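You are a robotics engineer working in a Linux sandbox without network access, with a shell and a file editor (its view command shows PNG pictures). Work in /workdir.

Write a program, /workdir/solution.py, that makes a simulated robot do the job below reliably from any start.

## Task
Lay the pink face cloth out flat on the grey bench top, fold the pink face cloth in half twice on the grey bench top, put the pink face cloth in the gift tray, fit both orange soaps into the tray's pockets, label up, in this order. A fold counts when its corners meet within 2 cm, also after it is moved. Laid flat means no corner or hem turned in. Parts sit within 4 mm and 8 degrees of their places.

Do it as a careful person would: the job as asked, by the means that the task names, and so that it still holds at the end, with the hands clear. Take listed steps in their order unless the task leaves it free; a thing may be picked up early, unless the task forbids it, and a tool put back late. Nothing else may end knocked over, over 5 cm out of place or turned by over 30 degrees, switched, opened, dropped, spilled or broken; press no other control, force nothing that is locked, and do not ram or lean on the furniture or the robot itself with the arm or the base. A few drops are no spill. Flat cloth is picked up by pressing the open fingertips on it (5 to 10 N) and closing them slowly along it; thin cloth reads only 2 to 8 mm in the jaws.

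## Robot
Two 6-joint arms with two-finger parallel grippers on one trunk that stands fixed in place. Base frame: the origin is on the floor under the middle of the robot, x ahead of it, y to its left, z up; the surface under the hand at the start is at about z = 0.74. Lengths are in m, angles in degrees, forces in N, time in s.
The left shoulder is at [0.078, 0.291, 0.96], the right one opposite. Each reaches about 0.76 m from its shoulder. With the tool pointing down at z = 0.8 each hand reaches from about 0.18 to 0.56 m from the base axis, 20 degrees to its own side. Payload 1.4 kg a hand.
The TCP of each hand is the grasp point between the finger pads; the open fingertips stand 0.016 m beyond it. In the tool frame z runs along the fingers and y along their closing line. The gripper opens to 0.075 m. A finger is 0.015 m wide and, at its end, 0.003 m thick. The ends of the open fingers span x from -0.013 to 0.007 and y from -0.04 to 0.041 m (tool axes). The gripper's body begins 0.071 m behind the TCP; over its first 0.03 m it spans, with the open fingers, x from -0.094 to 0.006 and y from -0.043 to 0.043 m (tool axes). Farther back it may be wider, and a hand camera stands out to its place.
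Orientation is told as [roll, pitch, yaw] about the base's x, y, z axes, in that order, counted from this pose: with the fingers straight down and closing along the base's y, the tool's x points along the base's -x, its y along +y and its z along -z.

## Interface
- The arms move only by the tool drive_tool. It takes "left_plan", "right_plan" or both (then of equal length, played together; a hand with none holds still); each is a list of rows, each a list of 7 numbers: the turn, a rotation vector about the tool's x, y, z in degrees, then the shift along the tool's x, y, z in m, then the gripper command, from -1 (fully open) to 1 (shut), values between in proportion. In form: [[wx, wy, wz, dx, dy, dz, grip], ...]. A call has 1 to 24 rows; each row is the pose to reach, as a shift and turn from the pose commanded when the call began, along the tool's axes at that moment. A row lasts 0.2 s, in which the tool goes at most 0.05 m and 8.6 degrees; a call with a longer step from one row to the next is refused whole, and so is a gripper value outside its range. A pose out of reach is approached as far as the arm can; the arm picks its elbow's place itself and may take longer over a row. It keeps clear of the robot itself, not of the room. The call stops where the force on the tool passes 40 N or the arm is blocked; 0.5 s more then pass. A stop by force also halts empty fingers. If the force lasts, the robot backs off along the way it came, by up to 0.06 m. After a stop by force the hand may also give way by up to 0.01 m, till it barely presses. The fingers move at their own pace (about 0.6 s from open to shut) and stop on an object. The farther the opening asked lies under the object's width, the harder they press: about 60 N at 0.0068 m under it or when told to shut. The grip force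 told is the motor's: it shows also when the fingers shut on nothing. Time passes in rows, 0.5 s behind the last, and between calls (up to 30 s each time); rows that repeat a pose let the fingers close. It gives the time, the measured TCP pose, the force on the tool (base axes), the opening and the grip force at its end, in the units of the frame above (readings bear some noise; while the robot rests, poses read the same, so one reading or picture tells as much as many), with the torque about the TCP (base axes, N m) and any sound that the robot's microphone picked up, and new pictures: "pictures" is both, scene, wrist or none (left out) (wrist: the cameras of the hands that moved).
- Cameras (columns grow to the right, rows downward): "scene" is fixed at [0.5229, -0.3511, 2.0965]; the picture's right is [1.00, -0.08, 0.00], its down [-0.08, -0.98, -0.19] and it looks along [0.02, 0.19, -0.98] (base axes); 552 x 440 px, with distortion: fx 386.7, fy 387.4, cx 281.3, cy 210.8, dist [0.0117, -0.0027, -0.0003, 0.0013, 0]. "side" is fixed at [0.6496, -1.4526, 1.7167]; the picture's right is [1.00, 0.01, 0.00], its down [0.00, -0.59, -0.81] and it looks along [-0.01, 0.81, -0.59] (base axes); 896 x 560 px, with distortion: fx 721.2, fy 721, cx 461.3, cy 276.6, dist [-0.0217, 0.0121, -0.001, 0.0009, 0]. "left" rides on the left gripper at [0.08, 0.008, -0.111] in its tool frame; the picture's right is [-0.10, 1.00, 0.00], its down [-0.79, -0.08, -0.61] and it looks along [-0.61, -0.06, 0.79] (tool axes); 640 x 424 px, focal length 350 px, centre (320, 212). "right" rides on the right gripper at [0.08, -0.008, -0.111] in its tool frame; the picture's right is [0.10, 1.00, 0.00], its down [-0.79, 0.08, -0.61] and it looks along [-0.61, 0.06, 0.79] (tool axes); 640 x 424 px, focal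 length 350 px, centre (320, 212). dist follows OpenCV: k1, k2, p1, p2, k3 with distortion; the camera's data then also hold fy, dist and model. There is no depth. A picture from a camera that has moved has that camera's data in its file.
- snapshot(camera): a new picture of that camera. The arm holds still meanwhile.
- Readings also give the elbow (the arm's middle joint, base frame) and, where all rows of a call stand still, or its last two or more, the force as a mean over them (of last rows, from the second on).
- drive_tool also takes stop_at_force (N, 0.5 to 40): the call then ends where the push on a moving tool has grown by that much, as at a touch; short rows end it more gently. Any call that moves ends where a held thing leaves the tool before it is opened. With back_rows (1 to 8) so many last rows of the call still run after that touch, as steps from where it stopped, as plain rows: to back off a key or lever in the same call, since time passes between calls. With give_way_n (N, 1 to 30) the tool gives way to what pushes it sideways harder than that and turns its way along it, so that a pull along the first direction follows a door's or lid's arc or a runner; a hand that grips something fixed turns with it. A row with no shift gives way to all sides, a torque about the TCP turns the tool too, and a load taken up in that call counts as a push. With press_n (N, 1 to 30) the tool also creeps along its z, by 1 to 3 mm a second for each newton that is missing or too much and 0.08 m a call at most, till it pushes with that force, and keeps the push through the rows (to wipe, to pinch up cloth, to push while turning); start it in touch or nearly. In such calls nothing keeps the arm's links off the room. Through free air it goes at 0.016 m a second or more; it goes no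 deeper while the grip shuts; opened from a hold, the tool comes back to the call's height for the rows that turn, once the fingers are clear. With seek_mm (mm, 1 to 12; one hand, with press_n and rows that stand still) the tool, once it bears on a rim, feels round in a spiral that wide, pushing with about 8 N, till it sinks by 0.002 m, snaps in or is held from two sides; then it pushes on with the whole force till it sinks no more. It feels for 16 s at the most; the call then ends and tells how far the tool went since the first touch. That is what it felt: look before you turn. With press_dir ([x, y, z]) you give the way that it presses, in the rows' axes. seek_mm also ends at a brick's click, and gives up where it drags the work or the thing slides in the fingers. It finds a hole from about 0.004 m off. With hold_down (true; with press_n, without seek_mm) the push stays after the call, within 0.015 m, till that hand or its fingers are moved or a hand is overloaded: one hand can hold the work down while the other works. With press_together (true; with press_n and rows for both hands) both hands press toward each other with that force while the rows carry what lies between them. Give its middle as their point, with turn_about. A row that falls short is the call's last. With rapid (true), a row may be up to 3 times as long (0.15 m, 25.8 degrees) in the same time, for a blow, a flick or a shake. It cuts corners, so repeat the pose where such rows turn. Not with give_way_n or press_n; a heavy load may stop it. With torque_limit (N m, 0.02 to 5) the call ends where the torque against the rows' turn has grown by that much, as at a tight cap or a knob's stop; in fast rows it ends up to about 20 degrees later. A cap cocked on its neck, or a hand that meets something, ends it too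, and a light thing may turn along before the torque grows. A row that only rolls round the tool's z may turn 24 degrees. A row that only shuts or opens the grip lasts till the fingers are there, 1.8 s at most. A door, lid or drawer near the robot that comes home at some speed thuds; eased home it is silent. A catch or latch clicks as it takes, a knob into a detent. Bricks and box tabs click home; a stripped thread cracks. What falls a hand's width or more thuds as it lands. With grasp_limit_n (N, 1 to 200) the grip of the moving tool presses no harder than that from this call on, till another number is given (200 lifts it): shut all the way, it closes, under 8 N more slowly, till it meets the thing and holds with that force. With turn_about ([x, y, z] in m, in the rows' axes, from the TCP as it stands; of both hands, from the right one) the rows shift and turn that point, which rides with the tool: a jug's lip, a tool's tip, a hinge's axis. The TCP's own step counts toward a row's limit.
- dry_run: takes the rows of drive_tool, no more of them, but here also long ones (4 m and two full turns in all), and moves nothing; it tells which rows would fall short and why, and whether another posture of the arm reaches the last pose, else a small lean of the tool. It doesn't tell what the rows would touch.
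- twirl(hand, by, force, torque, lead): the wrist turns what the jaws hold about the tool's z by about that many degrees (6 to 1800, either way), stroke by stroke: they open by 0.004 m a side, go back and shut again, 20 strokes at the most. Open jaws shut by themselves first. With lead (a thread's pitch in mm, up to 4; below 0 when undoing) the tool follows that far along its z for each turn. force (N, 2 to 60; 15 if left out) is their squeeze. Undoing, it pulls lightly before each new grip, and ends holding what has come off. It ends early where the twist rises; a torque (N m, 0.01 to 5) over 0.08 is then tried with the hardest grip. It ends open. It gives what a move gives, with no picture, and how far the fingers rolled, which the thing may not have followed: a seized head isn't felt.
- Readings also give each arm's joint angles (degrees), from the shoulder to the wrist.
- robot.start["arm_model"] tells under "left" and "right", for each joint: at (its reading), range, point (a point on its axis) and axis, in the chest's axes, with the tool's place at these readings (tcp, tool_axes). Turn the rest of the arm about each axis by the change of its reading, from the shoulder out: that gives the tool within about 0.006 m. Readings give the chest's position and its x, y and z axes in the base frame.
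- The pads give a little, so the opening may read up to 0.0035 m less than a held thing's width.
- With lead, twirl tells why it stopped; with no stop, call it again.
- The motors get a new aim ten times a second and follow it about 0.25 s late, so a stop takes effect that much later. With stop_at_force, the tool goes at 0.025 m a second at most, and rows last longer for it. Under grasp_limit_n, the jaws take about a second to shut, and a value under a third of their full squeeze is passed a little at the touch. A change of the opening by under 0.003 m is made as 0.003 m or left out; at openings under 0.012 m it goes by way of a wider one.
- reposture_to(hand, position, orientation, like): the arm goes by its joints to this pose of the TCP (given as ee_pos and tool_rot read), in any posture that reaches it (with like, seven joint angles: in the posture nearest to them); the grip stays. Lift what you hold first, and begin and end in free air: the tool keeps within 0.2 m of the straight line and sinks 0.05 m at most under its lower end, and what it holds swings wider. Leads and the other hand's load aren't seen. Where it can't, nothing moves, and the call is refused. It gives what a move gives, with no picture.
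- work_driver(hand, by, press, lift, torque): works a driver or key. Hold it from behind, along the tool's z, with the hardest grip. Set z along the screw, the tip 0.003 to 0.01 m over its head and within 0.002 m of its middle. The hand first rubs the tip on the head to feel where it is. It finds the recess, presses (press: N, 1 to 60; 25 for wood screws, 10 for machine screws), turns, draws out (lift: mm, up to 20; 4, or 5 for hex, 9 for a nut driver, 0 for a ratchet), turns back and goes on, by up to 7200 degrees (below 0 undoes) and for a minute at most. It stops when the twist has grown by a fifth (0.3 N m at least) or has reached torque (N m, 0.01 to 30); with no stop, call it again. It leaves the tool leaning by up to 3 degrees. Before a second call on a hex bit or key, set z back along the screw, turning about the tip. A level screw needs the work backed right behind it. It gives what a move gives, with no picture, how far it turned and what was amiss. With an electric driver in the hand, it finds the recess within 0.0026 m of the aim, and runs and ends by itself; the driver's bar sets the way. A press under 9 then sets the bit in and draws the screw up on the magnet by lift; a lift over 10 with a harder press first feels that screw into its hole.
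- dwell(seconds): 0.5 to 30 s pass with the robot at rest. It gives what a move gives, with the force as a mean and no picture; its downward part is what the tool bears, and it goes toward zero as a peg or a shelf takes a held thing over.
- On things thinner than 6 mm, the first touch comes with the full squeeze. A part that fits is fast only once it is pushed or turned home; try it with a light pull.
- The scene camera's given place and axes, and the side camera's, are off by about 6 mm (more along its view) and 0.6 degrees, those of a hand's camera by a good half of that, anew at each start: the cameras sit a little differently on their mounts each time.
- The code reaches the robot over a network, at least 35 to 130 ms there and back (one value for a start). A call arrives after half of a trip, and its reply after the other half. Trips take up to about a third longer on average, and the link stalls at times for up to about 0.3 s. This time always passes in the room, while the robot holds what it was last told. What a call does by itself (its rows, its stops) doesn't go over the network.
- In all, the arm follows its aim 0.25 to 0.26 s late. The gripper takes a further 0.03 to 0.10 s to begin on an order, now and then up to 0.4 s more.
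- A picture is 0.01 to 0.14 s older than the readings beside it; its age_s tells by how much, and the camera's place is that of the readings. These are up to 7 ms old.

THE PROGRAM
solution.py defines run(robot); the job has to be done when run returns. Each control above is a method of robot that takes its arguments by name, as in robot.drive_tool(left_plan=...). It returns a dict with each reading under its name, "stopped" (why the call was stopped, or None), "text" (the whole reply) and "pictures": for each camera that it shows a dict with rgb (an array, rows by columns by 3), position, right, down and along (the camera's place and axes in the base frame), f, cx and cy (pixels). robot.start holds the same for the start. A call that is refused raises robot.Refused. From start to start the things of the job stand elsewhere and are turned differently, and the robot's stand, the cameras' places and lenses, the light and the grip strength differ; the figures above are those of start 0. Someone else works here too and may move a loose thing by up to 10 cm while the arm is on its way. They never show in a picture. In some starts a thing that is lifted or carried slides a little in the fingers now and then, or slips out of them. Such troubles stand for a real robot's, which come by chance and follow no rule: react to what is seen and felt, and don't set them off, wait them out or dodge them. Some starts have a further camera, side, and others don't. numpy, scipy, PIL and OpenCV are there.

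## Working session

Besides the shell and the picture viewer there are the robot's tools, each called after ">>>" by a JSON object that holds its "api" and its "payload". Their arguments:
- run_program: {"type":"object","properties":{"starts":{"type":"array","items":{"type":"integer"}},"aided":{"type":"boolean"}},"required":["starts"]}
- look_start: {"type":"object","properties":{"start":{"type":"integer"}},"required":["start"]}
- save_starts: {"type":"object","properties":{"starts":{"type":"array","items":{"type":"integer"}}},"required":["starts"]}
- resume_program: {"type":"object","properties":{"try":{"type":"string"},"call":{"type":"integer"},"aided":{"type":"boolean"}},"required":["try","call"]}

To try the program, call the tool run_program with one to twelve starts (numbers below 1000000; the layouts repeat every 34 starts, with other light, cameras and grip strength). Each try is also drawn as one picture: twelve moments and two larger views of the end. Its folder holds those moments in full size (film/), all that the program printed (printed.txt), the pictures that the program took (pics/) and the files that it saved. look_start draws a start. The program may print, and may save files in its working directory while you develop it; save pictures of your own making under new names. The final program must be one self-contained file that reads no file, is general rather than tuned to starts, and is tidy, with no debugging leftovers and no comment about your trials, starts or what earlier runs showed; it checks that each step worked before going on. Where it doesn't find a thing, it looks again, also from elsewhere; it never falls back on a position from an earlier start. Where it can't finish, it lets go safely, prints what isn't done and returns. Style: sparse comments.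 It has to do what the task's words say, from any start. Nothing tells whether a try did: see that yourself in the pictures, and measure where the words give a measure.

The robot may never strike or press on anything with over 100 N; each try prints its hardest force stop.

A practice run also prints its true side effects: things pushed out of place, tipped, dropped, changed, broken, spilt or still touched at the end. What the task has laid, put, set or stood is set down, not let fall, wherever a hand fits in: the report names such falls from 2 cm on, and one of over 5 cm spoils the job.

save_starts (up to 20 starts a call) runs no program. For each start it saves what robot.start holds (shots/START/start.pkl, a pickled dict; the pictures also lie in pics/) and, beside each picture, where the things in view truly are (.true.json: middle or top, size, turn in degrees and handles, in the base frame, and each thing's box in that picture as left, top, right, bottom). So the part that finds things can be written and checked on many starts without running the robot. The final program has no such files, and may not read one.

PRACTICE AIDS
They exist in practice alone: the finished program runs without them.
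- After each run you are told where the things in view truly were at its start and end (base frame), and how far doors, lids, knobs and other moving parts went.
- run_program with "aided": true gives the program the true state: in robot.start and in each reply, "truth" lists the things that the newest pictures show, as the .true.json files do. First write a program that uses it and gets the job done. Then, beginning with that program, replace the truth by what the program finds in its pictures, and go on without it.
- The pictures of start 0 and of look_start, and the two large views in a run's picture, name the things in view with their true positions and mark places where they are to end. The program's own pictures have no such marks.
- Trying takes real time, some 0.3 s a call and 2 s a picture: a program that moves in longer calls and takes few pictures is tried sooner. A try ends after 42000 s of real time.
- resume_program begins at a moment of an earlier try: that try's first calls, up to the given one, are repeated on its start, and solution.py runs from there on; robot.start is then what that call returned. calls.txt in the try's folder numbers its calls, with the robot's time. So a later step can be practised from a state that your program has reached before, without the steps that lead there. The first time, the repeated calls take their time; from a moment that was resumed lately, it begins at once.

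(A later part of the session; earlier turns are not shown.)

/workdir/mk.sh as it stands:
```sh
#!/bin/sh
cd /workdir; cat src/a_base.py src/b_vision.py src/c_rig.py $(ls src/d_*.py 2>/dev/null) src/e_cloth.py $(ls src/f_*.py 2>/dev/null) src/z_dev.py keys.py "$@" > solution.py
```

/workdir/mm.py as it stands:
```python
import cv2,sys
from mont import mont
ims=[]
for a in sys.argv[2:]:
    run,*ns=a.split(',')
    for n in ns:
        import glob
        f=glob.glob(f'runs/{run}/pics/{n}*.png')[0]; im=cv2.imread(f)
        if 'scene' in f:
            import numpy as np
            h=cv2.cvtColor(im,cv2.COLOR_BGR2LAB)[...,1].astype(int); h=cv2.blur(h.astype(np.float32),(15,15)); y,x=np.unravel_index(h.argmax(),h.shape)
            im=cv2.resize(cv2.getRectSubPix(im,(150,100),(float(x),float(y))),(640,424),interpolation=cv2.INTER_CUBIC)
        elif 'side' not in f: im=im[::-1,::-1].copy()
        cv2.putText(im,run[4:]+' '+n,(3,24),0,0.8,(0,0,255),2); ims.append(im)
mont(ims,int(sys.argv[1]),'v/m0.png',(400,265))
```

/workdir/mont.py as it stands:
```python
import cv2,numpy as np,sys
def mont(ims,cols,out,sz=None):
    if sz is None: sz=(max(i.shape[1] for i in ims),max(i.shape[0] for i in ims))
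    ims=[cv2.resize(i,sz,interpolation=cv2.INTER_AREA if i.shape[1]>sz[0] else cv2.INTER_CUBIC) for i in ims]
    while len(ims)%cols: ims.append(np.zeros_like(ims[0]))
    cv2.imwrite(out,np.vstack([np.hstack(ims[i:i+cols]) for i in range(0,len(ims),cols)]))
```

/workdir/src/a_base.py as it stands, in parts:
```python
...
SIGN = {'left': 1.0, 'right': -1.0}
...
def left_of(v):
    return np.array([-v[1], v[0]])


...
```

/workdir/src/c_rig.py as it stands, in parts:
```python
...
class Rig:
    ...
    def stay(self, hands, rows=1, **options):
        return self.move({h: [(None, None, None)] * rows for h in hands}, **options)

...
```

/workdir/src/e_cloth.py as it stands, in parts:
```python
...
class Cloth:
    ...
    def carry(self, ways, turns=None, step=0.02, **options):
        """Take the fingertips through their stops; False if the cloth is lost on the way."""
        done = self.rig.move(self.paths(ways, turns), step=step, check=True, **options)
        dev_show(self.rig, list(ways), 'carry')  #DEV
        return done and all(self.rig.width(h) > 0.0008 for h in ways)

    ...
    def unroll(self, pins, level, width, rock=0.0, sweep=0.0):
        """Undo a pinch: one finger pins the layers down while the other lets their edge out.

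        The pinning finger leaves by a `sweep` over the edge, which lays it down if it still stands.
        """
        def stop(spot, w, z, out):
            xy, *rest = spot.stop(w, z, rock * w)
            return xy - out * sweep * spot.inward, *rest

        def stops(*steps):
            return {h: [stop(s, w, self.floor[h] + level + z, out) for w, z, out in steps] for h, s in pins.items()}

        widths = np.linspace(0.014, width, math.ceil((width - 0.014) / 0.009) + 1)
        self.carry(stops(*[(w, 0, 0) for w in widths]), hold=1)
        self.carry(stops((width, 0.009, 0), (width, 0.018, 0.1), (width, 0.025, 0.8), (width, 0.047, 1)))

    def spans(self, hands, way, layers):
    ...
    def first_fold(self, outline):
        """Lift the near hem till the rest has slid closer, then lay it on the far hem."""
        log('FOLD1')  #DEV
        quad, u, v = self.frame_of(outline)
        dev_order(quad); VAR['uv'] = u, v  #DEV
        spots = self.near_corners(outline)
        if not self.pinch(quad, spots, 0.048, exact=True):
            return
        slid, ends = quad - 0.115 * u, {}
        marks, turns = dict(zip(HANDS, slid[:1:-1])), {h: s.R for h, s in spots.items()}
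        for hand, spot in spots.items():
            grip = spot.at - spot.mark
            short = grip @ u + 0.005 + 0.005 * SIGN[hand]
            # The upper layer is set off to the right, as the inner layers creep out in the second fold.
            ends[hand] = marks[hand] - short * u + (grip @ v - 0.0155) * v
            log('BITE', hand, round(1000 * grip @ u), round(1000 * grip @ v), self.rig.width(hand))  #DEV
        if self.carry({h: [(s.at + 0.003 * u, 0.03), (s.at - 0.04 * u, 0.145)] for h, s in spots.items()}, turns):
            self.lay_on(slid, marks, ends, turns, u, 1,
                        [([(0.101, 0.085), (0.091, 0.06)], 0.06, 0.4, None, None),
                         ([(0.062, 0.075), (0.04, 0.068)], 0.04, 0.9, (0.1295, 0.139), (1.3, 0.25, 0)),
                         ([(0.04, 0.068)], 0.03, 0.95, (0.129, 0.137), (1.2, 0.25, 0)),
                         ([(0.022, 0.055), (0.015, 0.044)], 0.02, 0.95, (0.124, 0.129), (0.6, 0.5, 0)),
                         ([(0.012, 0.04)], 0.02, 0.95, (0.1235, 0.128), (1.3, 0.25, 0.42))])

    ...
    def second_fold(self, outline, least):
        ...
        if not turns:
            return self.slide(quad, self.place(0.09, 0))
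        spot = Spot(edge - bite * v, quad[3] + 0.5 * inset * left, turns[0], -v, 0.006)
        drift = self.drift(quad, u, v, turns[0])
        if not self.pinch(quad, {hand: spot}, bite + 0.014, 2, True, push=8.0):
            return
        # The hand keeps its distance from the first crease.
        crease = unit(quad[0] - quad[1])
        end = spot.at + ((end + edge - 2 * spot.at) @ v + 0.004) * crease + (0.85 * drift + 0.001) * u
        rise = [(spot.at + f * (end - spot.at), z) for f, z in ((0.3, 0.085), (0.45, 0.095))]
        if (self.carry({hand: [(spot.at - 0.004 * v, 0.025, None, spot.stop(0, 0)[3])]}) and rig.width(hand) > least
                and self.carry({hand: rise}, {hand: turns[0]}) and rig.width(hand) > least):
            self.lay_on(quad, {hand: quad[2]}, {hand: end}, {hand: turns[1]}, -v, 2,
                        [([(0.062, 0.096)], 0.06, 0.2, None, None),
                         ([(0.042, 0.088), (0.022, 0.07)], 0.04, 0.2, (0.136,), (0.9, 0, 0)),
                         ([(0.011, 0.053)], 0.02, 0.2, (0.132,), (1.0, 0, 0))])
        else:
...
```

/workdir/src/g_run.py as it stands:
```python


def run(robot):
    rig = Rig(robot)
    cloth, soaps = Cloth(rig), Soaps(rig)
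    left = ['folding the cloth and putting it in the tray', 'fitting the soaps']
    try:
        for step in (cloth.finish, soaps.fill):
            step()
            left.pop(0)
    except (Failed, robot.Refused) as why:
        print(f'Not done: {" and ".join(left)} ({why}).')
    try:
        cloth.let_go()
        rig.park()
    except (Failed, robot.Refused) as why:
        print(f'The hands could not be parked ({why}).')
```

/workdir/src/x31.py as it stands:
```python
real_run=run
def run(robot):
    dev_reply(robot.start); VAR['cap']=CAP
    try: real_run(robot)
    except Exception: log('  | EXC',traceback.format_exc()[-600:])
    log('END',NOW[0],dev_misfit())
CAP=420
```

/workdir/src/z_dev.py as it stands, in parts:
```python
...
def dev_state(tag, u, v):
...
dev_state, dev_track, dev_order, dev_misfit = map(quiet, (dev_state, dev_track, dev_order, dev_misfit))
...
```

```bash
cd /workdir && sed -n '/^STOW/,$p' runs/057_start110/log.txt | cut -c1-200; cat src/f_soap.py
```

```text
STOW
  plans [(74, 18, 0), (30, 18, 180), (21, 18, 270)]
  tray [ -7.319 -12.183  -7.077] {'rough': 1.45, 'tray': [1.0]}
  sight right [-2.  0.] [27.  9.] 0.98
  sight right [-3. -2.] [25.  9.] 0.97
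  touch   t=212 r p=[0.461 0.043 0.769] e=[-6.1 -8.2 -0.3] rot=[ 14. -16.  -0.] F=[2. 2. 6.] w=0.0719 ff=0.1
  level right -1.3 2.6
  touch   t=216 r p=[0.464 0.051 0.765] e=[-2.4 -1.4  2.5] rot=[  6. -18.   3.] F=[1. 1. 9.] w=0.072 ff=0.1
  sight right [-10.   2.] [22.  7.] 0.91
  gauge r in=-4.0 side=2.4 level=8.6
  LEVEL r layers=4 bench=5.1 step=8.2 trim=-0.7
  pinch   t=220 r p=[0.468 0.07  0.76 ] e=[ 6.  -7.8  3.8] rot=[ 40. -14.  -7.] F=[-5. -7. 13.] w=0.0104 ff=55.9
ST held B[2, -2] C[-7, 4] D[-6, -3] max=11 z [3, 18, 29, 39] A [23, -496] top 46 t=221
  carry   t=224 r p=[0.462 0.104 0.925] e=[ 2.6 -4.5 -9.7] rot=[ 39. -13.  -7.] F=[ 1. -1. -4.] w=0.0101 ff=54.4
  carry   t=229 r p=[ 0.454 -0.319  0.942] e=[-1.1 -1.  -0.4] rot=[ 40. -15. -31.] F=[-7.  4. -2.] w=0.01 ff=53.7
  tray now [-0.264  0.86  -1.067] {'rough': 0.93, 'tray': (0.93, 0.5129642805368916)}
  carry   t=233 r p=[ 0.498 -0.38   0.804] e=[-1.6 -0.7 -1.5] rot=[ 40. -15. -31.] F=[-8.  5.  2.] w=0.01 ff=53.5
  carry   t=235 r p=[ 0.508 -0.392  0.789] e=[0.5 0.8 3.4] rot=[ 32. -16. -29.] F=[-7.  4.  2.] w=0.0099 ff=53.5
ST down B[1, -4] C[-6, 4] D[-3, -5] max=11 z [32, 50, 62, 71] A [-200, -632] top 75 t=236
  carry   t=238 r p=[ 0.494 -0.412  0.778] e=[-3.6  5.8 -3.7] rot=[  8. -16. -23.] F=[ 2.  1. -5.] w=0.0658 ff=0.1
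  carry   t=240 r p=[ 0.495 -0.417  0.827] e=[-3.3  0.8 -2.4] rot=[  7. -17. -22.] F=[-0.  1. -4.] w=0.0659 ff=0.1
LOOK t=244/759 area=0.26 angles=[104, 104, 100, 114] open=0.25 top=0.787 oc=[[0.526, -0.428, 0.766], [0.515, -0.439, 0.76], [0.513, -0.442, 0.748], [0.522, -0.433, 0.749]]
ST stow B[-12, 5] C[-8, 5] D[6, -2] max=19 z [9, 8, 20, 26] A [-230, -638] top 47 t=244
BED along -85.0 59.0 across -73.0 78.0 area 0.262 overhang -0.012 tray [ 0.432 -0.335]
END 244.4  tray [0.452, -0.331] 158.0

# ---------------------------------------------------------------- the soaps

def seat_of(tray, pocket, flip=0, lift=0.0):
    """The pose of a soap in a pocket, or `lift` above that."""
    return carried(tray, (POCKETS[pocket] + UP * (SOAP[2] - POCKET_DEPTH + lift), rz(math.radians(90 + flip))))


def hand_for(soap, held):
    """The hand's pose that puts a soap, `held` so in its frame, at a pose."""
    R = soap[1] @ held[1].T
    return soap[0] - R @ held[0], R


def misfit(soap, tray, pocket):
    """How a soap lies off its seat: the shift in the tray's axes, the yaw and the tilt."""
    p, R = within(seat_of(tray, pocket), soap)
    return p, wrap(bearing(R[:, 0]), 180), math.degrees(math.acos(min(R[2, 2], 1)))


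class Soaps:
    def __init__(self, rig):
        self.rig = rig
        self.seated = set()

    def is_placed(self, soap, tray):
        return any(norm(misfit(soap, tray, k)[0][:2]) < 0.04 for k in self.seated)

    def survey(self):
        tray = self.rig.search(find_tray, 'the tray')
        soaps = self.rig.search(lambda view: [s for s in find_soaps(view) if not self.is_placed(s, tray)], 'a soap')
        log('SURVEY', NOW[0], tray[0], round(bearing(tray[1][:, 0])), [s[0] for s in soaps], DBG); DBG.clear()  #DEV
        return tray, soaps

    def plan(self, soap, tray):
        """Hand, hold, pocket and flip with which the hand reaches both the soap and its seat."""
        def strain(hand, p, R):
            out = np.r_[unit(p[:2] - base_of(hand)[:2]), 0]
            if not reaches(hand, p, R):
                return math.inf
            return 5 * sum(not reaches(hand, p + k * out + z * UP, R)
                           for k, z in ((-0.01, -0.01), (-0.025, 0), (0.015, 0.02), (0.03, 0.04)))

        plans = []
        for hand, yaw, pitch in itertools.product(HANDS, (90, -90, 0, 180), range(-36, 41, 4)):
            R = tool(yaw, pitch)
            held = within((-TIP * R[:, 2] + 0.009 * abs(R[2, 0]) * UP, R), (np.zeros(3), np.eye(3)))
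            cost = 0.6 * abs(pitch) + 6 * (yaw % 180 == 0) + strain(hand, *hand_for(soap, held))
            for pocket, flip in itertools.product({0, 1} - self.seated, (0, 180)) if cost < math.inf else ():
                plans.append((cost + strain(hand, *hand_for(seat_of(tray, pocket, flip), held)),
                              hand, held, pocket, flip))
        plans = [p for p in plans if p[0] < math.inf]
        return min(plans, key=lambda p: p[0])[1:] if plans else None

    def reach(self, hand, soap, held, lift=0.0):
        p, R = hand_for(soap, held)
        end = tips(p, R)
        return leaning(hand, end[:2], end[2] - BENCH + lift, R)

    def bring(self, hand, pose, step=0.012, within=0.001):
        """Go to a pose with care and take a picture there."""
        done = self.rig.move({hand: [(*pose, None)]}, step=step, hold=1)
        self.rig.settle([hand], within, 3)
        self.rig.stay([hand], pictures='wrist')
        dev_show(self.rig, hand, 'bring')  #DEV
        return done

    def look_for(self, hand, soap, tray):
        """The soap nearest to where one is expected, as the hand's camera sees it, or None."""
        view, xy = self.rig.hand_view(hand), soap[0][:2]
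        rough = sorted(find_soaps(view, xy - 0.17, xy + 0.17, soap[0][2]), key=lambda s: norm(s[0] - soap[0]))
        for guess in rough + [soap]:
            found = sight_soap(view, guess)
            log('  soap', guess[0], DBG, None if found is None else dev_pose(found)); DBG.clear()  #DEV
            if found is not None and not self.is_placed(found, tray):
                flip = 180 * (found[1][:, 0] @ soap[1][:, 0] < 0)
                return found[0], found[1] @ rz(math.radians(flip))
        return None

    def take(self, hand, soap, held, tray):
        """Grip a soap and lift it; returns how it then lies in the hand and where it lay, or None."""
        rig = self.rig
        size = 2 * abs(held[1][1]) @ SOAP
        rig.travel({hand: self.reach(hand, soap, held, 0.11)}, size + 0.018,
                   then={hand: [(*self.reach(hand, soap, held, 0.075), None)]}, hold=1, pictures='wrist')
        for look in range(4):
            seen = self.look_for(hand, soap, tray)
            if seen is None:
                return None
            soap, moved = seen, norm(seen[0] - soap[0])
            if look and moved < 0.008:
                break
            self.bring(hand, self.reach(hand, soap, held, 0.06 if moved > 0.06 else 0.026), 0.02, 0.002)
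        self.bring(hand, self.reach(hand, soap, held), 0.008, 0.002)
        log('  at soap', dev_pose(within(rig.pose(hand), sight_soap(rig.hand_view(hand), soap) or soap)), 'want', dev_pose(held), DBG); DBG.clear()  #DEV
        rig.grip([hand], 0.0, hold=3, grasp_limit_n=20)
        dev_show(rig, hand, 'grip')  #DEV
        if abs(rig.width(hand) - size) > 0.006:
            return None
        rig.move({hand: [(*self.reach(hand, soap, held, 0.056), None)]}, step=0.014, hold=1, pictures='wrist')
        held = self.in_hand(hand, rig.hand_view(hand), held)
        return held and (held, soap)

    def in_hand(self, hand, view, held):
        """How the soap now lies in the hand; None if it is gone."""
        if self.rig.width(hand) < 0.03:
            return None
        pose = self.rig.pose(hand)
        seen = sight_soap(view, carried(pose, held), 0.005)
        log('  held', None if seen is None else dev_pose(within(pose, seen)), DBG); DBG.clear()  #DEV
        return held if seen is None else within(pose, seen)

    def take_stock(self, hand, held, tray):
        """How the soap lies in the hand and where the tray is, by the last picture; None if either is lost."""
        view = self.rig.hand_view(hand)
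        held = self.in_hand(hand, view, held)
        if held is None:
            return None
        view.hide(points_of(carried(self.rig.pose(hand), held), CUBE * (SOAP + 0.001)))
        tray = sight_tray(view, tray)
        log('  tray', None if tray is None else dev_pose(tray), DBG); DBG.clear()  #DEV
        return tray and (held, tray)

    def set_in(self, hand, held, tray, pocket, flip):
        """Steer the held soap over the pocket by sight and circle it in; returns the tray's pose, or None."""
        rig = self.rig

        def at(xy, height):
            p, R = seat_of(tray, pocket, flip, POCKET_DEPTH + height)
            return self.reach(hand, (p + np.r_[xy, 0], R), held)

        if not rig.travel({hand: at((0, 0), 0.037)}, hold=1, pictures='wrist'):
            return None
        looks, pushes, pushed = 0, 0, False
        while pushes < 6 and looks < 8:
            stock = self.take_stock(hand, held, tray)
            if stock is None:
                return None
            held, tray = stock
            soap = carried(rig.pose(hand), held)
            off, yaw, tilt = misfit(soap, tray, pocket)
            log(f'  MISFIT {off * 1000} {yaw:.1f} {tilt:.1f} | {dev_misfit()}')  #DEV
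            bias = 0.002 * bool(pushes) * heading(120 * pushes)
            looks += 1
            if pushed and off[2] < POCKET_DEPTH - 0.0028 and abs(off[:2]).max() < 0.0035:
                rig.grip([hand], rig.width(hand) + 0.009, hold=2)
                rig.move({hand: [(*self.reach(hand, soap, held, 0.035), None)]}, step=0.01, hold=1, pictures='wrist')
                return tray
            if pushed:
                rig.move({hand: [(*at(bias, 0.012), None)]}, step=0.01)
                looks, pushes, pushed = 0, pushes + 1, False
            elif (off[2] < POCKET_DEPTH + 0.01 and abs(yaw) < 2 + 0.5 * looks
                  and norm(soap[0][:2] - seat_of(tray, pocket)[0][:2] - bias) < 0.001 + 0.0004 * looks):
                radii = np.array([0, 2, 3, 4, 4, 5, 5, 6, 6, 7, 7, 7, 6, 5, 4, 2, 0]) / 1000
                rig.move({hand: [(*at(bias + r * heading(51 * k), -0.003 - 0.0005 * k), None)
                                 for k, r in enumerate(radii)]}, step=0.007, hold=1, pictures='wrist')
                dev_show(rig, hand, 'lower')  #DEV
                looks, pushed = 0, True
                continue
            self.bring(hand, at(bias, 0.02 if norm(off[:2]) > 0.015 else 0.006))
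        return None

    def put_back(self, hand, held, soap):
        rig = self.rig
        rig.rise([hand], 0.09)
        rig.travel({hand: self.reach(hand, soap, held, 0.05)})
        rig.move({hand: [(*self.reach(hand, soap, held, -0.002), None)]}, step=0.01, hold=1)
        rig.grip([hand], rig.width(hand) + 0.015, hold=2)

    def is_seated(self, hand, tray, pocket):
        view = self.rig.hand_view(hand)
        soap, tray = sight_soap(view, seat_of(tray, pocket), 0.004), sight_tray(view, tray)
        if soap is None or tray is None:
            log('  SEATED?', DBG); DBG.clear()  #DEV
            return False
        off, yaw, tilt = misfit(soap, tray, pocket)
        log(f'  SEATED {off * 1000} {yaw:.1f} {tilt:.1f} | {dev_misfit()}', DBG); DBG.clear()  #DEV
        return abs(off[:2]).max() < 0.004 and off[2] < 0.0025 and abs(yaw) < 6 and tilt < 10

    def move_one(self, soap, tray, hand, held, pocket, flip):
        log('PLAN', hand, dev_pose(held), pocket, flip)  #DEV
        taken = self.take(hand, soap, held, tray)
        if taken:
            tray = self.set_in(hand, taken[0], tray, pocket, flip)
            if tray and self.is_seated(hand, tray, pocket):
                self.seated.add(pocket)
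            elif self.rig.width(hand) > 0.03 and self.rig.squeeze(hand) > 3:
                self.put_back(hand, *taken)

    def fill(self):
        for _ in range(8):
            tray, soaps = self.survey()
            for soap in soaps:
                plan = self.plan(soap, tray)
                if plan:
                    self.move_one(soap, tray, *plan)
                    break
            if len(self.seated) == 2:
                return
        raise Failed(f'{2 - len(self.seated)} of the soaps not seated')
```

```bash
cd /workdir && python3 - <<'E'
s=open('src/e_cloth.py').read()
def rep(a,b):
    global s
    assert s.count(a)==1,a
    s=s.replace(a,b)
rep("(0.85 * drift + 0.001)","(0.55 * drift + 0.001)")
rep("short = grip @ u + 0.005 + 0.005 * SIGN[hand]","short = grip @ u + 0.0025 + 0.0035 * SIGN[hand]")
rep("(grip @ v - 0.0155)","(grip @ v - 0.0165)")
rep("(0.1295, 0.139)","(0.1275, 0.1385)")
rep("(0.129, 0.137)","(0.127, 0.1365)")
rep("(0.124, 0.129)","(0.122, 0.1285)")
rep("(0.1235, 0.128)","(0.1215, 0.1275)")
rep("""        self.carry(stops(*[(w, 0, 0) for w in widths]), hold=1)
""","""        self.carry(stops(*[(w, 0, 0) for w in widths]), hold=1)
        if level > 0.0195: self.rig.stay(list(pins), pictures='wrist'); dev_state('open', self.spine, left_of(self.spine))  #DEV
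""")
open('src/e_cloth.py','w').write(s)
E
grep -n "^TRAY\|^BED\|^HALF_BED\|^POCKET" src/*.py; ./mk.sh src/g_run.py src/x31.py; W=0.0104 SEQ="[0,1,2,3,4,4,6]" python3 fake.py 4 | tail -3; grep EXC -A12 log.txt; tail -3 log.txt
```

```text
src/d_things.py:5:TRAY = np.array([0.134, 0.103, 0.032])
src/d_things.py:7:BED, HALF_BED = np.array([-0.031, 0, -0.027]), 0.097
src/d_things.py:8:POCKETS = np.array([[0.1, 0.0462, -0.003], [0.1, -0.0462, -0.003]])
src/e_cloth.py:6:BED_LEVEL = TRAY[2] + BED[2]
Not done: fitting the soaps (a soap is not to be seen).
4 284.1999999999998
ST stow B[25, 157] C[162, 156] D[134, 37] max=225 z [3, 3, 6, 2] A [-17, -696] top 53 t=249
BED along -69.0 73.0 across -69.0 73.0 area 0.274 overhang -0.024 tray [ 0.445 -0.244]
END 284.1999999999998  tray [0.444, -0.238] -79.0
```

```bash
cd /workdir && sed -i 's/if level > 0.0195:/if level > 0.017:/' src/e_cloth.py && ./mk.sh src/g_run.py src/x31.py; W=0.0104 SEQ="[0,1,2,3,4,4,6]" python3 fake.py 4 | tail -1; grep EXC -A12 log.txt; grep "^ST open" log.txt
```

```text
4 284.99999999999983
ST open B[25, 157] C[162, 156] D[134, 37] max=225 z [3, 3, 6, 2] A [-17, -696] top 53 t=244
```

>>> {"api": "run_program", "payload": {"starts": [216,217,218,219,220,221,222,223,224,225,226,227], "aided": true}}

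```text
start 216: the program ran to its end; ended at 367 s after 276 calls; force stops 0; side effects: none; picture: runs/058_start216/film.png
truly, at the start (base frame, m): pink face cloth middle [0.586, 0.335, 0.757], its own corners [[0.568, 0.353, 0.743], [0.461, 0.325, 0.745], [0.501, 0.309, 0.765], [0.659, 0.258, 0.744]], 37% lying open; grey bench top top [0.545, -0.08, 0.74], turned -90.0 degrees; gift tray top [0.424, -0.212, 0.745], turned -77.0 degrees; wooden gift tray middle [0.431, -0.242, 0.756], turned -77.0 degrees; lemongrass guest soap middle [0.242, -0.153, 0.754], turned -98.0 degrees; lemongrass guest soap middle [0.231, -0.231, 0.754], turned -98.0 degrees; white soap tray middle [0.236, -0.192, 0.744], turned -98.0 degrees
truly, at the end (base frame, m): pink face cloth middle [0.426, -0.216, 0.76], its own corners [[0.504, -0.244, 0.77], [0.511, -0.257, 0.761], [0.511, -0.258, 0.748], [0.503, -0.248, 0.748]], 26% lying open; grey bench top top [0.545, -0.08, 0.74], turned -90.0 degrees; gift tray top [0.424, -0.212, 0.745], turned -77.0 degrees; wooden gift tray middle [0.431, -0.242, 0.756], turned -77.0 degrees; lemongrass guest soap middle [0.499, -0.33, 0.771], turned -167.0 degrees; lemongrass guest soap middle [0.409, -0.35, 0.771], turned -167.0 degrees; white soap tray middle [0.236, -0.192, 0.744], turned -98.0 degrees

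start 217: the program ran to its end; ended at 316 s after 240 calls; force stops 0; side effects: none; picture: runs/058_start217/film.png
truly, at the start (base frame, m): pink face cloth middle [0.622, 0.338, 0.757], its own corners [[0.614, 0.366, 0.743], [0.495, 0.32, 0.747], [0.549, 0.249, 0.746], [0.71, 0.28, 0.743]], 41% lying open; grey bench top top [0.645, -0.13, 0.74], turned -90.0 degrees; gift tray top [0.522, -0.146, 0.745], turned -79.0 degrees; wooden gift tray middle [0.527, -0.176, 0.756], turned -79.0 degrees; lemongrass guest soap middle [0.336, -0.181, 0.754], turned -106.0 degrees; lemongrass guest soap middle [0.314, -0.256, 0.754], turned -106.0 degrees; white soap tray middle [0.325, -0.219, 0.744], turned -106.0 degrees
truly, at the end (base frame, m): pink face cloth middle [0.515, -0.15, 0.761], its own corners [[0.477, -0.225, 0.768], [0.464, -0.227, 0.758], [0.466, -0.229, 0.75], [0.472, -0.221, 0.748]], 25% lying open; grey bench top top [0.645, -0.13, 0.74], turned -90.0 degrees; gift tray top [0.52, -0.146, 0.745], turned -80.0 degrees; wooden gift tray middle [0.525, -0.177, 0.756], turned -80.0 degrees; lemongrass guest soap middle [0.498, -0.283, 0.771], turned -170.0 degrees; lemongrass guest soap middle [0.588, -0.267, 0.771], turned -170.0 degrees; white soap tray middle [0.325, -0.219, 0.744], turned -106.0 degrees

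start 218: the program ran to its end; ended at 296 s after 229 calls; force stops 0; side effects: none; picture: runs/058_start218/film.png
truly, at the start (base frame, m): pink face cloth middle [0.64, 0.214, 0.755], its own corners [[0.641, 0.245, 0.742], [0.519, 0.257, 0.746], [0.534, 0.127, 0.743], [0.698, 0.119, 0.743]], 48% lying open; grey bench top top [0.645, -0.23, 0.74], turned -90.0 degrees; gift tray top [0.6, -0.412, 0.745], turned 135.0 degrees; wooden gift tray middle [0.578, -0.39, 0.756], turned 135.0 degrees; lemongrass guest soap middle [0.33, -0.295, 0.754], turned -91.0 degrees; lemongrass guest soap middle [0.328, -0.373, 0.754], turned -91.0 degrees; white soap tray middle [0.329, -0.334, 0.744], turned -91.0 degrees
truly, at the end (base frame, m): pink face cloth middle [0.604, -0.425, 0.758], its own corners [[0.629, -0.504, 0.767], [0.614, -0.517, 0.758], [0.61, -0.518, 0.748], [0.631, -0.503, 0.748]], 26% lying open; grey bench top top [0.645, -0.23, 0.74], turned -90.0 degrees; gift tray top [0.599, -0.413, 0.745], turned 135.0 degrees; wooden gift tray middle [0.577, -0.391, 0.756], turned 135.0 degrees; lemongrass guest soap middle [0.474, -0.353, 0.771], turned -134.0 degrees; lemongrass guest soap middle [0.539, -0.288, 0.771], turned -135.0 degrees; white soap tray middle [0.329, -0.335, 0.744], turned -91.0 degrees

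start 219: the program ran to its end; ended at 369 s after 261 calls; force stops 0; side effects: none; picture: runs/058_start219/film.png
truly, at the start (base frame, m): pink face cloth middle [0.576, 0.357, 0.756], its own corners [[0.576, 0.387, 0.742], [0.455, 0.393, 0.747], [0.476, 0.28, 0.743], [0.635, 0.267, 0.743]], 45% lying open; grey bench top top [0.545, -0.08, 0.74], turned -90.0 degrees; gift tray top [0.455, -0.114, 0.745], turned -107.0 degrees; wooden gift tray middle [0.446, -0.144, 0.756], turned -107.0 degrees; lemongrass guest soap middle [0.247, -0.171, 0.754], turned -91.0 degrees; lemongrass guest soap middle [0.246, -0.249, 0.754], turned -91.0 degrees; white soap tray middle [0.247, -0.21, 0.744], turned -91.0 degrees
truly, at the end (base frame, m): pink face cloth middle [0.462, -0.112, 0.761], its own corners [[0.516, -0.174, 0.767], [0.513, -0.189, 0.753], [0.517, -0.186, 0.748], [0.526, -0.164, 0.748]], 25% lying open; grey bench top top [0.545, -0.08, 0.74], turned -90.0 degrees; gift tray top [0.455, -0.114, 0.745], turned -107.0 degrees; wooden gift tray middle [0.446, -0.143, 0.756], turned -107.0 degrees; lemongrass guest soap middle [0.461, -0.252, 0.771], turned 163.0 degrees; lemongrass guest soap middle [0.373, -0.225, 0.771], turned 163.0 degrees; white soap tray middle [0.247, -0.21, 0.744], turned -91.0 degrees

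start 220: the program ran to its end; ended at 332 s after 234 calls; force stops 0; side effects: none; picture: runs/058_start220/film.png
truly, at the start (base frame, m): pink face cloth middle [0.574, 0.228, 0.759], its own corners [[0.565, 0.249, 0.743], [0.452, 0.186, 0.745], [0.502, 0.161, 0.762], [0.665, 0.179, 0.744]], 36% lying open; grey bench top top [0.595, -0.23, 0.74], turned -90.0 degrees; gift tray top [0.531, -0.44, 0.745], turned -158.0 degrees; wooden gift tray middle [0.502, -0.452, 0.756], turned -158.0 degrees; lemongrass guest soap middle [0.29, -0.331, 0.754], turned -90.0 degrees; lemongrass guest soap middle [0.29, -0.409, 0.754], turned -90.0 degrees; white soap tray middle [0.29, -0.37, 0.744], turned -90.0 degrees
truly, at the end (base frame, m): pink face cloth middle [0.534, -0.439, 0.761], its own corners [[0.502, -0.521, 0.774], [0.5, -0.52, 0.766], [0.506, -0.518, 0.748], [0.524, -0.513, 0.748]], 25% lying open; grey bench top top [0.595, -0.23, 0.74], turned -90.0 degrees; gift tray top [0.531, -0.441, 0.745], turned -158.0 degrees; wooden gift tray middle [0.502, -0.452, 0.756], turned -158.0 degrees; lemongrass guest soap middle [0.392, -0.447, 0.771], turned -68.0 degrees; lemongrass guest soap middle [0.427, -0.533, 0.771], turned -68.0 degrees; white soap tray middle [0.29, -0.37, 0.744], turned -90.0 degrees

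start 221: the program ran to its end; ended at 336 s after 249 calls; force stops 0; side effects: none; picture: runs/058_start221/film.png
truly, at the start (base frame, m): pink face cloth middle [0.605, 0.187, 0.758], its own corners [[0.597, 0.212, 0.743], [0.477, 0.178, 0.745], [0.516, 0.142, 0.761], [0.68, 0.114, 0.743]], 38% lying open; grey bench top top [0.595, -0.23, 0.74], turned -90.0 degrees; gift tray top [0.544, -0.348, 0.745], turned -177.0 degrees; wooden gift tray middle [0.513, -0.35, 0.756], turned -177.0 degrees; lemongrass guest soap middle [0.294, -0.308, 0.754], turned -85.0 degrees; lemongrass guest soap middle [0.301, -0.386, 0.754], turned -85.0 degrees; white soap tray middle [0.297, -0.347, 0.744], turned -85.0 degrees
truly, at the end (base frame, m): pink face cloth middle [0.552, -0.34, 0.762], its own corners [[0.516, -0.417, 0.777], [0.499, -0.415, 0.766], [0.504, -0.418, 0.755], [0.511, -0.406, 0.748]], 25% lying open; grey bench top top [0.595, -0.23, 0.74], turned -90.0 degrees; gift tray top [0.544, -0.348, 0.745], turned -177.0 degrees; wooden gift tray middle [0.513, -0.35, 0.756], turned -177.0 degrees; lemongrass guest soap middle [0.416, -0.402, 0.771], turned -87.0 degrees; lemongrass guest soap middle [0.412, -0.31, 0.771], turned -87.0 degrees; white soap tray middle [0.297, -0.347, 0.744], turned -85.0 degrees

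start 222: the program ran to its end; ended at 423 s after 259 calls; force stops 0; side effects: none; picture: runs/058_start222/film.png
truly, at the start (base frame, m): pink face cloth middle [0.242, 0.672, 0.758], its own corners [[0.217, 0.686, 0.743], [0.162, 0.574, 0.745], [0.208, 0.58, 0.764], [0.345, 0.669, 0.744]], 37% lying open; grey bench top top [0.583, 0.329, 0.74], turned -45.0 degrees; gift tray top [0.588, 0.155, 0.745], turned -43.0 degrees; wooden gift tray middle [0.61, 0.133, 0.756], turned -43.0 degrees; lemongrass guest soap middle [0.439, 0.045, 0.754], turned -56.0 degrees; lemongrass guest soap middle [0.482, -0.02, 0.754], turned -56.0 degrees; white soap tray middle [0.46, 0.013, 0.744], turned -56.0 degrees
truly, at the end (base frame, m): pink face cloth middle [0.396, 0.295, 0.751], its own corners [[0.256, 0.226, 0.745], [0.514, 0.207, 0.763], [0.541, 0.362, 0.745], [0.291, 0.299, 0.743]], 59% lying open; grey bench top top [0.583, 0.329, 0.74], turned -45.0 degrees; gift tray top [0.6, 0.144, 0.745], turned -43.0 degrees; wooden gift tray middle [0.623, 0.123, 0.756], turned -43.0 degrees; lemongrass guest soap middle [0.439, 0.045, 0.754], turned -56.0 degrees; lemongrass guest soap middle [0.482, -0.02, 0.754], turned -56.0 degrees

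start 223: the program ran to its end; ended at 572 s after 436 calls; force stops 0; side effects: none; picture: runs/058_start223/film.png
truly, at the start (base frame, m): pink face cloth middle [0.591, 0.442, 0.758], its own corners [[0.572, 0.466, 0.743], [0.465, 0.441, 0.745], [0.5, 0.43, 0.762], [0.657, 0.361, 0.743]], 37% lying open; grey bench top top [0.595, -0.03, 0.74], turned -90.0 degrees; gift tray top [0.479, -0.28, 0.745], turned 72.0 degrees; wooden gift tray middle [0.488, -0.251, 0.756], turned 72.0 degrees; lemongrass guest soap middle [0.292, -0.131, 0.754], turned -100.0 degrees; lemongrass guest soap middle [0.278, -0.208, 0.754], turned -100.0 degrees; white soap tray middle [0.285, -0.17, 0.744], turned -100.0 degrees
truly, at the end (base frame, m): pink face cloth middle [0.482, -0.28, 0.76], its own corners [[0.518, -0.348, 0.77], [0.528, -0.349, 0.748], [0.534, -0.357, 0.751], [0.529, -0.364, 0.754]], 26% lying open; grey bench top top [0.595, -0.03, 0.74], turned -90.0 degrees; gift tray top [0.478, -0.28, 0.745], turned 71.0 degrees; wooden gift tray middle [0.488, -0.251, 0.756], turned 71.0 degrees; lemongrass guest soap middle [0.478, -0.141, 0.771], turned -19.0 degrees; lemongrass guest soap middle [0.565, -0.171, 0.771], turned 161.0 degrees; white soap tray middle [0.285, -0.17, 0.744], turned -101.0 degrees

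start 224: the program ran to its end; ended at 302 s after 228 calls; force stops 0; side effects: none; picture: runs/058_start224/film.png
truly, at the start (base frame, m): pink face cloth middle [0.581, 0.247, 0.755], its own corners [[0.58, 0.279, 0.742], [0.459, 0.284, 0.748], [0.482, 0.154, 0.743], [0.641, 0.157, 0.743]], 47% lying open; grey bench top top [0.595, -0.18, 0.74], turned -90.0 degrees; gift tray top [0.473, -0.265, 0.745], turned -90.0 degrees; wooden gift tray middle [0.473, -0.296, 0.756], turned -90.0 degrees; lemongrass guest soap middle [0.282, -0.262, 0.754], turned -102.0 degrees; lemongrass guest soap middle [0.266, -0.338, 0.754], turned -102.0 degrees; white soap tray middle [0.274, -0.3, 0.744], turned -102.0 degrees
truly, at the end (base frame, m): pink face cloth middle [0.476, -0.272, 0.761], its own corners [[0.544, -0.319, 0.767], [0.547, -0.327, 0.755], [0.553, -0.322, 0.749], [0.554, -0.309, 0.748]], 24% lying open; grey bench top top [0.595, -0.18, 0.74], turned -90.0 degrees; gift tray top [0.473, -0.265, 0.745], turned -90.0 degrees; wooden gift tray middle [0.473, -0.296, 0.756], turned -90.0 degrees; lemongrass guest soap middle [0.52, -0.396, 0.771], turned 0.0 degrees; lemongrass guest soap middle [0.427, -0.397, 0.771], turned -180.0 degrees; white soap tray middle [0.274, -0.3, 0.744], turned -102.0 degrees

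start 225: the program ran to its end; ended at 339 s after 245 calls; force stops 0; side effects: none; picture: runs/058_start225/film.png
truly, at the start (base frame, m): pink face cloth middle [0.557, 0.273, 0.755], its own corners [[0.559, 0.304, 0.742], [0.438, 0.312, 0.748], [0.453, 0.185, 0.743], [0.614, 0.181, 0.743]], 47% lying open; grey bench top top [0.545, -0.13, 0.74], turned -90.0 degrees; gift tray top [0.505, -0.283, 0.745], turned -108.0 degrees; wooden gift tray middle [0.495, -0.313, 0.756], turned -108.0 degrees; lemongrass guest soap middle [0.234, -0.212, 0.754], turned -89.0 degrees; lemongrass guest soap middle [0.236, -0.29, 0.754], turned -89.0 degrees; white soap tray middle [0.235, -0.251, 0.744], turned -89.0 degrees
truly, at the end (base frame, m): pink face cloth middle [0.504, -0.277, 0.759], its own corners [[0.55, -0.344, 0.772], [0.552, -0.359, 0.755], [0.556, -0.354, 0.749], [0.553, -0.345, 0.748]], 26% lying open; grey bench top top [0.545, -0.13, 0.74], turned -90.0 degrees; gift tray top [0.505, -0.283, 0.745], turned -108.0 degrees; wooden gift tray middle [0.495, -0.313, 0.756], turned -108.0 degrees; lemongrass guest soap middle [0.421, -0.393, 0.771], turned 163.0 degrees; lemongrass guest soap middle [0.509, -0.423, 0.771], turned 162.0 degrees; white soap tray middle [0.235, -0.251, 0.744], turned -89.0 degrees

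start 226: the program ran to its end; ended at 381 s after 289 calls; force stops 0; side effects: none; picture: runs/058_start226/film.png
truly, at the start (base frame, m): pink face cloth middle [0.577, 0.281, 0.757], its own corners [[0.554, 0.291, 0.743], [0.449, 0.281, 0.745], [0.486, 0.268, 0.76], [0.64, 0.197, 0.743]], 36% lying open; grey bench top top [0.545, -0.13, 0.74], turned -90.0 degrees; gift tray top [0.484, -0.338, 0.745], turned 144.0 degrees; wooden gift tray middle [0.459, -0.32, 0.756], turned 144.0 degrees; lemongrass guest soap middle [0.24, -0.231, 0.754], turned -90.0 degrees; lemongrass guest soap middle [0.24, -0.309, 0.754], turned -90.0 degrees; white soap tray middle [0.24, -0.27, 0.744], turned -90.0 degrees
truly, at the end (base frame, m): pink face cloth middle [0.478, -0.332, 0.76], its own corners [[0.497, -0.418, 0.766], [0.509, -0.406, 0.748], [0.493, -0.418, 0.748], [0.506, -0.422, 0.761]], 25% lying open; grey bench top top [0.545, -0.13, 0.74], turned -90.0 degrees; gift tray top [0.484, -0.337, 0.745], turned 144.0 degrees; wooden gift tray middle [0.459, -0.319, 0.756], turned 144.0 degrees; lemongrass guest soap middle [0.35, -0.299, 0.771], turned -126.0 degrees; lemongrass guest soap middle [0.405, -0.224, 0.771], turned -126.0 degrees; white soap tray middle [0.24, -0.27, 0.744], turned -90.0 degrees

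start 227: the program ran to its end; ended at 321 s after 250 calls; force stops 0; side effects: none; picture: runs/058_start227/film.png
truly, at the start (base frame, m): pink face cloth middle [0.656, 0.208, 0.756], its own corners [[0.648, 0.233, 0.743], [0.528, 0.194, 0.746], [0.586, 0.108, 0.744], [0.743, 0.146, 0.743]], 42% lying open; grey bench top top [0.595, -0.23, 0.74], turned -90.0 degrees; gift tray top [0.546, -0.365, 0.745], turned -137.0 degrees; wooden gift tray middle [0.523, -0.386, 0.756], turned -137.0 degrees; lemongrass guest soap middle [0.285, -0.326, 0.754], turned -90.0 degrees; lemongrass guest soap middle [0.285, -0.404, 0.754], turned -90.0 degrees; white soap tray middle [0.285, -0.365, 0.744], turned -90.0 degrees
truly, at the end (base frame, m): pink face cloth middle [0.561, -0.37, 0.76], its own corners [[0.582, -0.454, 0.768], [0.569, -0.46, 0.757], [0.571, -0.459, 0.752], [0.573, -0.453, 0.748]], 25% lying open; grey bench top top [0.595, -0.23, 0.74], turned -90.0 degrees; gift tray top [0.546, -0.365, 0.745], turned -137.0 degrees; wooden gift tray middle [0.523, -0.386, 0.756], turned -137.0 degrees; lemongrass guest soap middle [0.481, -0.489, 0.771], turned 133.0 degrees; lemongrass guest soap middle [0.418, -0.422, 0.771], turned 133.0 degrees; white soap tray middle [0.285, -0.365, 0.744], turned -90.0 degrees
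```

```bash
cd /workdir; python3 q.py 058; grep -h "^ST \(down\|open\|stow\)" runs/058_start{218,219,220}/log.txt; for s in 218 219 220 221 223; do grep -h "DRIFT\|SPAN" runs/058_start$s/log.txt | tr '\n' ' '; echo; done
```

```text
058_216 f1   6 -13  12 -15 |f2 -13  -6 -12  -1   1   9 m21 |d   2   0   2  -6   3 -11 M16 |held  -5  -5 -24   0 -14   8 w10.8 ez11 ar0.271 -:level right  -:doubled 1:level right  1:again W:again
058_217 f1   2 -15   7 -19 |f2 -13  -1 -14   0  -5  10 m14 |d   6  -6   5  -5   9 -15 M13 |held  -3  -3 -10  -4 -24   4 w10.9 ez5 ar0.244 1:again
058_218 f1  -6 -23  10 -22 |f2 -23   6 -20  11  -7  22 m24 |d  -2  -1  -1  -8   6 -21 M25 |held   3   1  -2   6  -2  10 w9.2 ez2 ar0.269
058_219 f1  -2 -16  13 -17 |f2 -15   2 -13   4   2  10 m19 |d  -9  -2 -15  -1 -15  -4 M28 |held   5  -7   2  -5   4   3 w10.9 ez7 ar0.248 W:again
058_220 f1  -4 -19   3 -21 |f2 -18   5 -14   4  -7   7 m18 |d  -1  -3 -11  -2 -16  -7 M25 |held  -2   2 -22   8 -19   5 w10.3 ez5 ar0.250
058_221 f1   8 -11 -10 -13 |f2 -10  -5  -9  -2   3   2 m15 |d   3  -8  -2  -7   2 -14 M16 |held  -1  -8  -8  -3  -5  -2 w10.8 ez10 ar0.247 W:again
058_222 f1  |f2  -:SHAKE left [ -:SHAKE left [ -:SHAKE left [
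058_223 f1   5  -8  18 -17 |f2  -7  -6 -10  -2   4  20 m28 |d   1  -3  -5  -4  -6 -10 M20 |held  -4  -4 -11  -5 -13  15 w10.7 ez7 ar0.257 1:again 2:thin 0.0052 W:again
058_224 f1   2 -15   8 -20 |f2 -15  -1 -13   6  -3  13 m18 |d   2   3  -4   2  -6  -2 M19 |held   0  -5  -5   2 -11   7 w10.9 ez3 ar0.232
058_225 f1   5 -10  16 -13 |f2  -8  -6 -10  -5   7   9 m23 |d   0   0  -4   1  -7  -6 M15 |held  -7  -6 -14  -4 -19   9 w10.7 ez6 ar0.258 1:again
058_226 f1 -11 -18  14 -24 |f2 -18  10 -13   0 -13  15 m21 |d  -1  -4  -2  -7  -4 -12 M20 |held  -1  10 -16  -1 -16  11 w8.9 ez6 ar0.263 1:again
058_227 f1   3  -9   3 -19 |f2  -8   0  -8   1   4   1 m13 |d   2  -3   0  -3   1  -8 M14 |held  -3  -5  -8   0 -10   0 w10.9 ez6 ar0.257
f1   [0.7, -14.3, 8.5, -18.2] [5.5, 4.4, 7.5, 3.4]
f2   [-13.5, -0.2, -12.4, 1.5, -1.3, 10.7] [4.8, 5.2, 3.1, 4.3, 5.9, 6.2]
d    [0.3, -2.5, -3.4, -3.6, -3.0, -10.0] [3.6, 2.9, 5.4, 3.2, 7.7, 5.2]
fin  [-13.2, -2.6, -15.7, -2.2, -4.3, 0.7] [7.0, 5.8, 6.3, 5.2, 9.3, 6.7]
bed  [-75.5, 69.5, -79.6, 74.3] [8.9, 6.9, 8.3, 8.9]
fin CD [-11.5  -2.9] [6.1 6. ] CB [-2.5  0.5] [3.9 4.8] ok 8 of 12
ST down B[-2, 5] C[-6, 11] D[-4, 13] max=13 z [36, 45, 56, 65] A [92, -801] top 65 t=210
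ST open B[-25, 4] C[-22, 2] D[-2, 1] max=26 z [8, 8, 18, 27] A [83, -803] top 44 t=213
ST stow B[-25, 5] C[-21, 3] D[-1, 1] max=25 z [8, 8, 18, 27] A [82, -803] top 44 t=219
ST down B[2, -8] C[2, -6] D[4, 1] max=9 z [17, 40, 53, 66] A [31, -531] top 66 t=254
ST open B[-24, 0] C[-28, 3] D[-13, 6] max=28 z [8, 8, 14, 27] A [37, -550] top 47 t=258
ST stow B[-24, 0] C[-28, 3] D[-13, 6] max=28 z [8, 8, 13, 27] A [37, -550] top 47 t=265
ST down B[2, -2] C[-13, 7] D[-11, -2] max=18 z [22, 40, 67, 72] A [321, -656] top 72 t=222
ST open B[-19, -3] C[-28, -2] D[-26, -4] max=28 z [7, 8, 26, 35] A [311, -660] top 38 t=226
ST stow B[-19, 2] C[-25, 2] D[-23, 0] max=25 z [8, 8, 26, 34] A [310, -665] top 38 t=232
  SPAN [np.float64(128.5), np.float64(138.4)] 0   SPAN [np.float64(128.2), np.float64(138.4)] 0   SPAN [np.float64(125.8), np.float64(127.9)] 0   SPAN [np.float64(124.6), np.float64(127.1)] 0 DRIFT -5.1   SPAN [np.float64(135.2)] 0   SPAN [np.float64(134.5)] 0 
  SPAN [np.float64(128.4), np.float64(145.7)] 0   SPAN [np.float64(127.2), np.float64(144.2)] 0   SPAN [np.float64(121.7), np.float64(132.6)] 0   SPAN [np.float64(122.5), np.float64(130.0)] 0 DRIFT 6.2   SPAN [np.float64(135.9)] 0   SPAN [np.float64(134.3)] 0 
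  SPAN [np.float64(126.6), np.float64(135.5)] 0   SPAN [np.float64(127.3), np.float64(139.3)] 0   SPAN [np.float64(126.8), np.float64(128.9)] 0   SPAN [np.float64(127.7), np.float64(128.8)] 0 DRIFT 0.2   SPAN [np.float64(136.3)] 0   SPAN [np.float64(135.2)] 0 
  SPAN [np.float64(132.8), np.float64(142.6)] 0   SPAN [np.float64(127.1), np.float64(137.8)] 0   SPAN [np.float64(123.0), np.float64(133.4)] 0   SPAN [np.float64(123.1), np.float64(129.5)] 0 DRIFT 0.3   SPAN [np.float64(137.0)] 0   SPAN [np.float64(135.7)] 0 
  SPAN [np.float64(117.9), np.float64(133.7)] 0   SPAN [np.float64(121.0), np.float64(137.7)] 0   SPAN [np.float64(119.9), np.float64(131.5)] 0   SPAN [np.float64(120.3), np.float64(132.4)] 0 DRIFT 0.0 DRIFT -2.0   SPAN [np.float64(137.6)] 0   SPAN [np.float64(133.6)] 0 
```

```bash
cd /workdir && for s in 219 220 227 217; do echo $s; grep -h "^ST \(held\|down\|open\)" runs/058_start$s/log.txt; n=$(grep -n "" runs/058_start$s/calls.txt | grep -c .); ls runs/058_start$s/pics | grep png | tr '\n' ' ' | grep -o "\([0-9]*_right.png \)\{2,\}[0-9]*_scene.png \([0-9]*_right.png \)\{3\}[0-9]*_scene.png" | head -1; done
```

```text
219
ST held B[5, -7] C[2, -5] D[4, 3] max=10 z [3, 18, 30, 42] A [135, -465] top 45 t=241
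ST down B[2, -8] C[2, -6] D[4, 1] max=9 z [17, 40, 53, 66] A [31, -531] top 66 t=254
ST open B[-24, 0] C[-28, 3] D[-13, 6] max=28 z [8, 8, 14, 27] A [37, -550] top 47 t=258
185_right.png 187_right.png 193_right.png 198_right.png 202_right.png 205_right.png 210_scene.png 215_right.png 218_right.png 221_right.png 226_scene.png
220
ST held B[-2, 2] C[-22, 8] D[-19, 5] max=24 z [3, 15, 39, 46] A [15, -471] top 47 t=207
ST down B[2, -2] C[-13, 7] D[-11, -2] max=18 z [22, 40, 67, 72] A [321, -656] top 72 t=222
ST open B[-19, -3] C[-28, -2] D[-26, -4] max=28 z [7, 8, 26, 35] A [311, -660] top 38 t=226
161_right.png 163_right.png 169_right.png 174_right.png 177_right.png 182_scene.png 187_right.png 190_right.png 194_right.png 198_scene.png
227
ST held B[-3, -5] C[-8, 0] D[-10, 0] max=10 z [3, 14, 24, 39] A [-36, -511] top 46 t=190
ST down B[-1, -4] C[-5, -1] D[-6, -3] max=6 z [29, 43, 53, 68] A [91, -725] top 71 t=203
ST open B[-6, -3] C[-8, -2] D[5, -7] max=14 z [8, 12, 17, 28] A [65, -728] top 45 t=206
161_right.png 163_right.png 168_right.png 173_right.png 176_right.png 181_scene.png 186_right.png 189_right.png 193_right.png 197_scene.png
217
ST held B[-3, -3] C[-10, -4] D[-24, 4] max=24 z [6, 9, 19, 42] A [75, -448] top 51 t=196
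ST down B[-2, -3] C[-9, -4] D[-19, 1] max=19 z [35, 38, 49, 74] A [481, -275] top 75 t=208
ST open B[-7, -7] C[-9, -5] D[4, -5] max=13 z [8, 10, 18, 28] A [439, -283] top 46 t=211
163_right.png 165_right.png 171_right.png 176_right.png 179_right.png 184_scene.png 189_right.png 192_right.png 196_right.png 200_scene.png
```

```bash
cd /workdir && python3 mm.py 4 058_start219,205,215,218,221 058_start220,177,187,190,194 058_start227,176,186,189,193 058_start217,179,189,192,196
```

```text
(no output)
```

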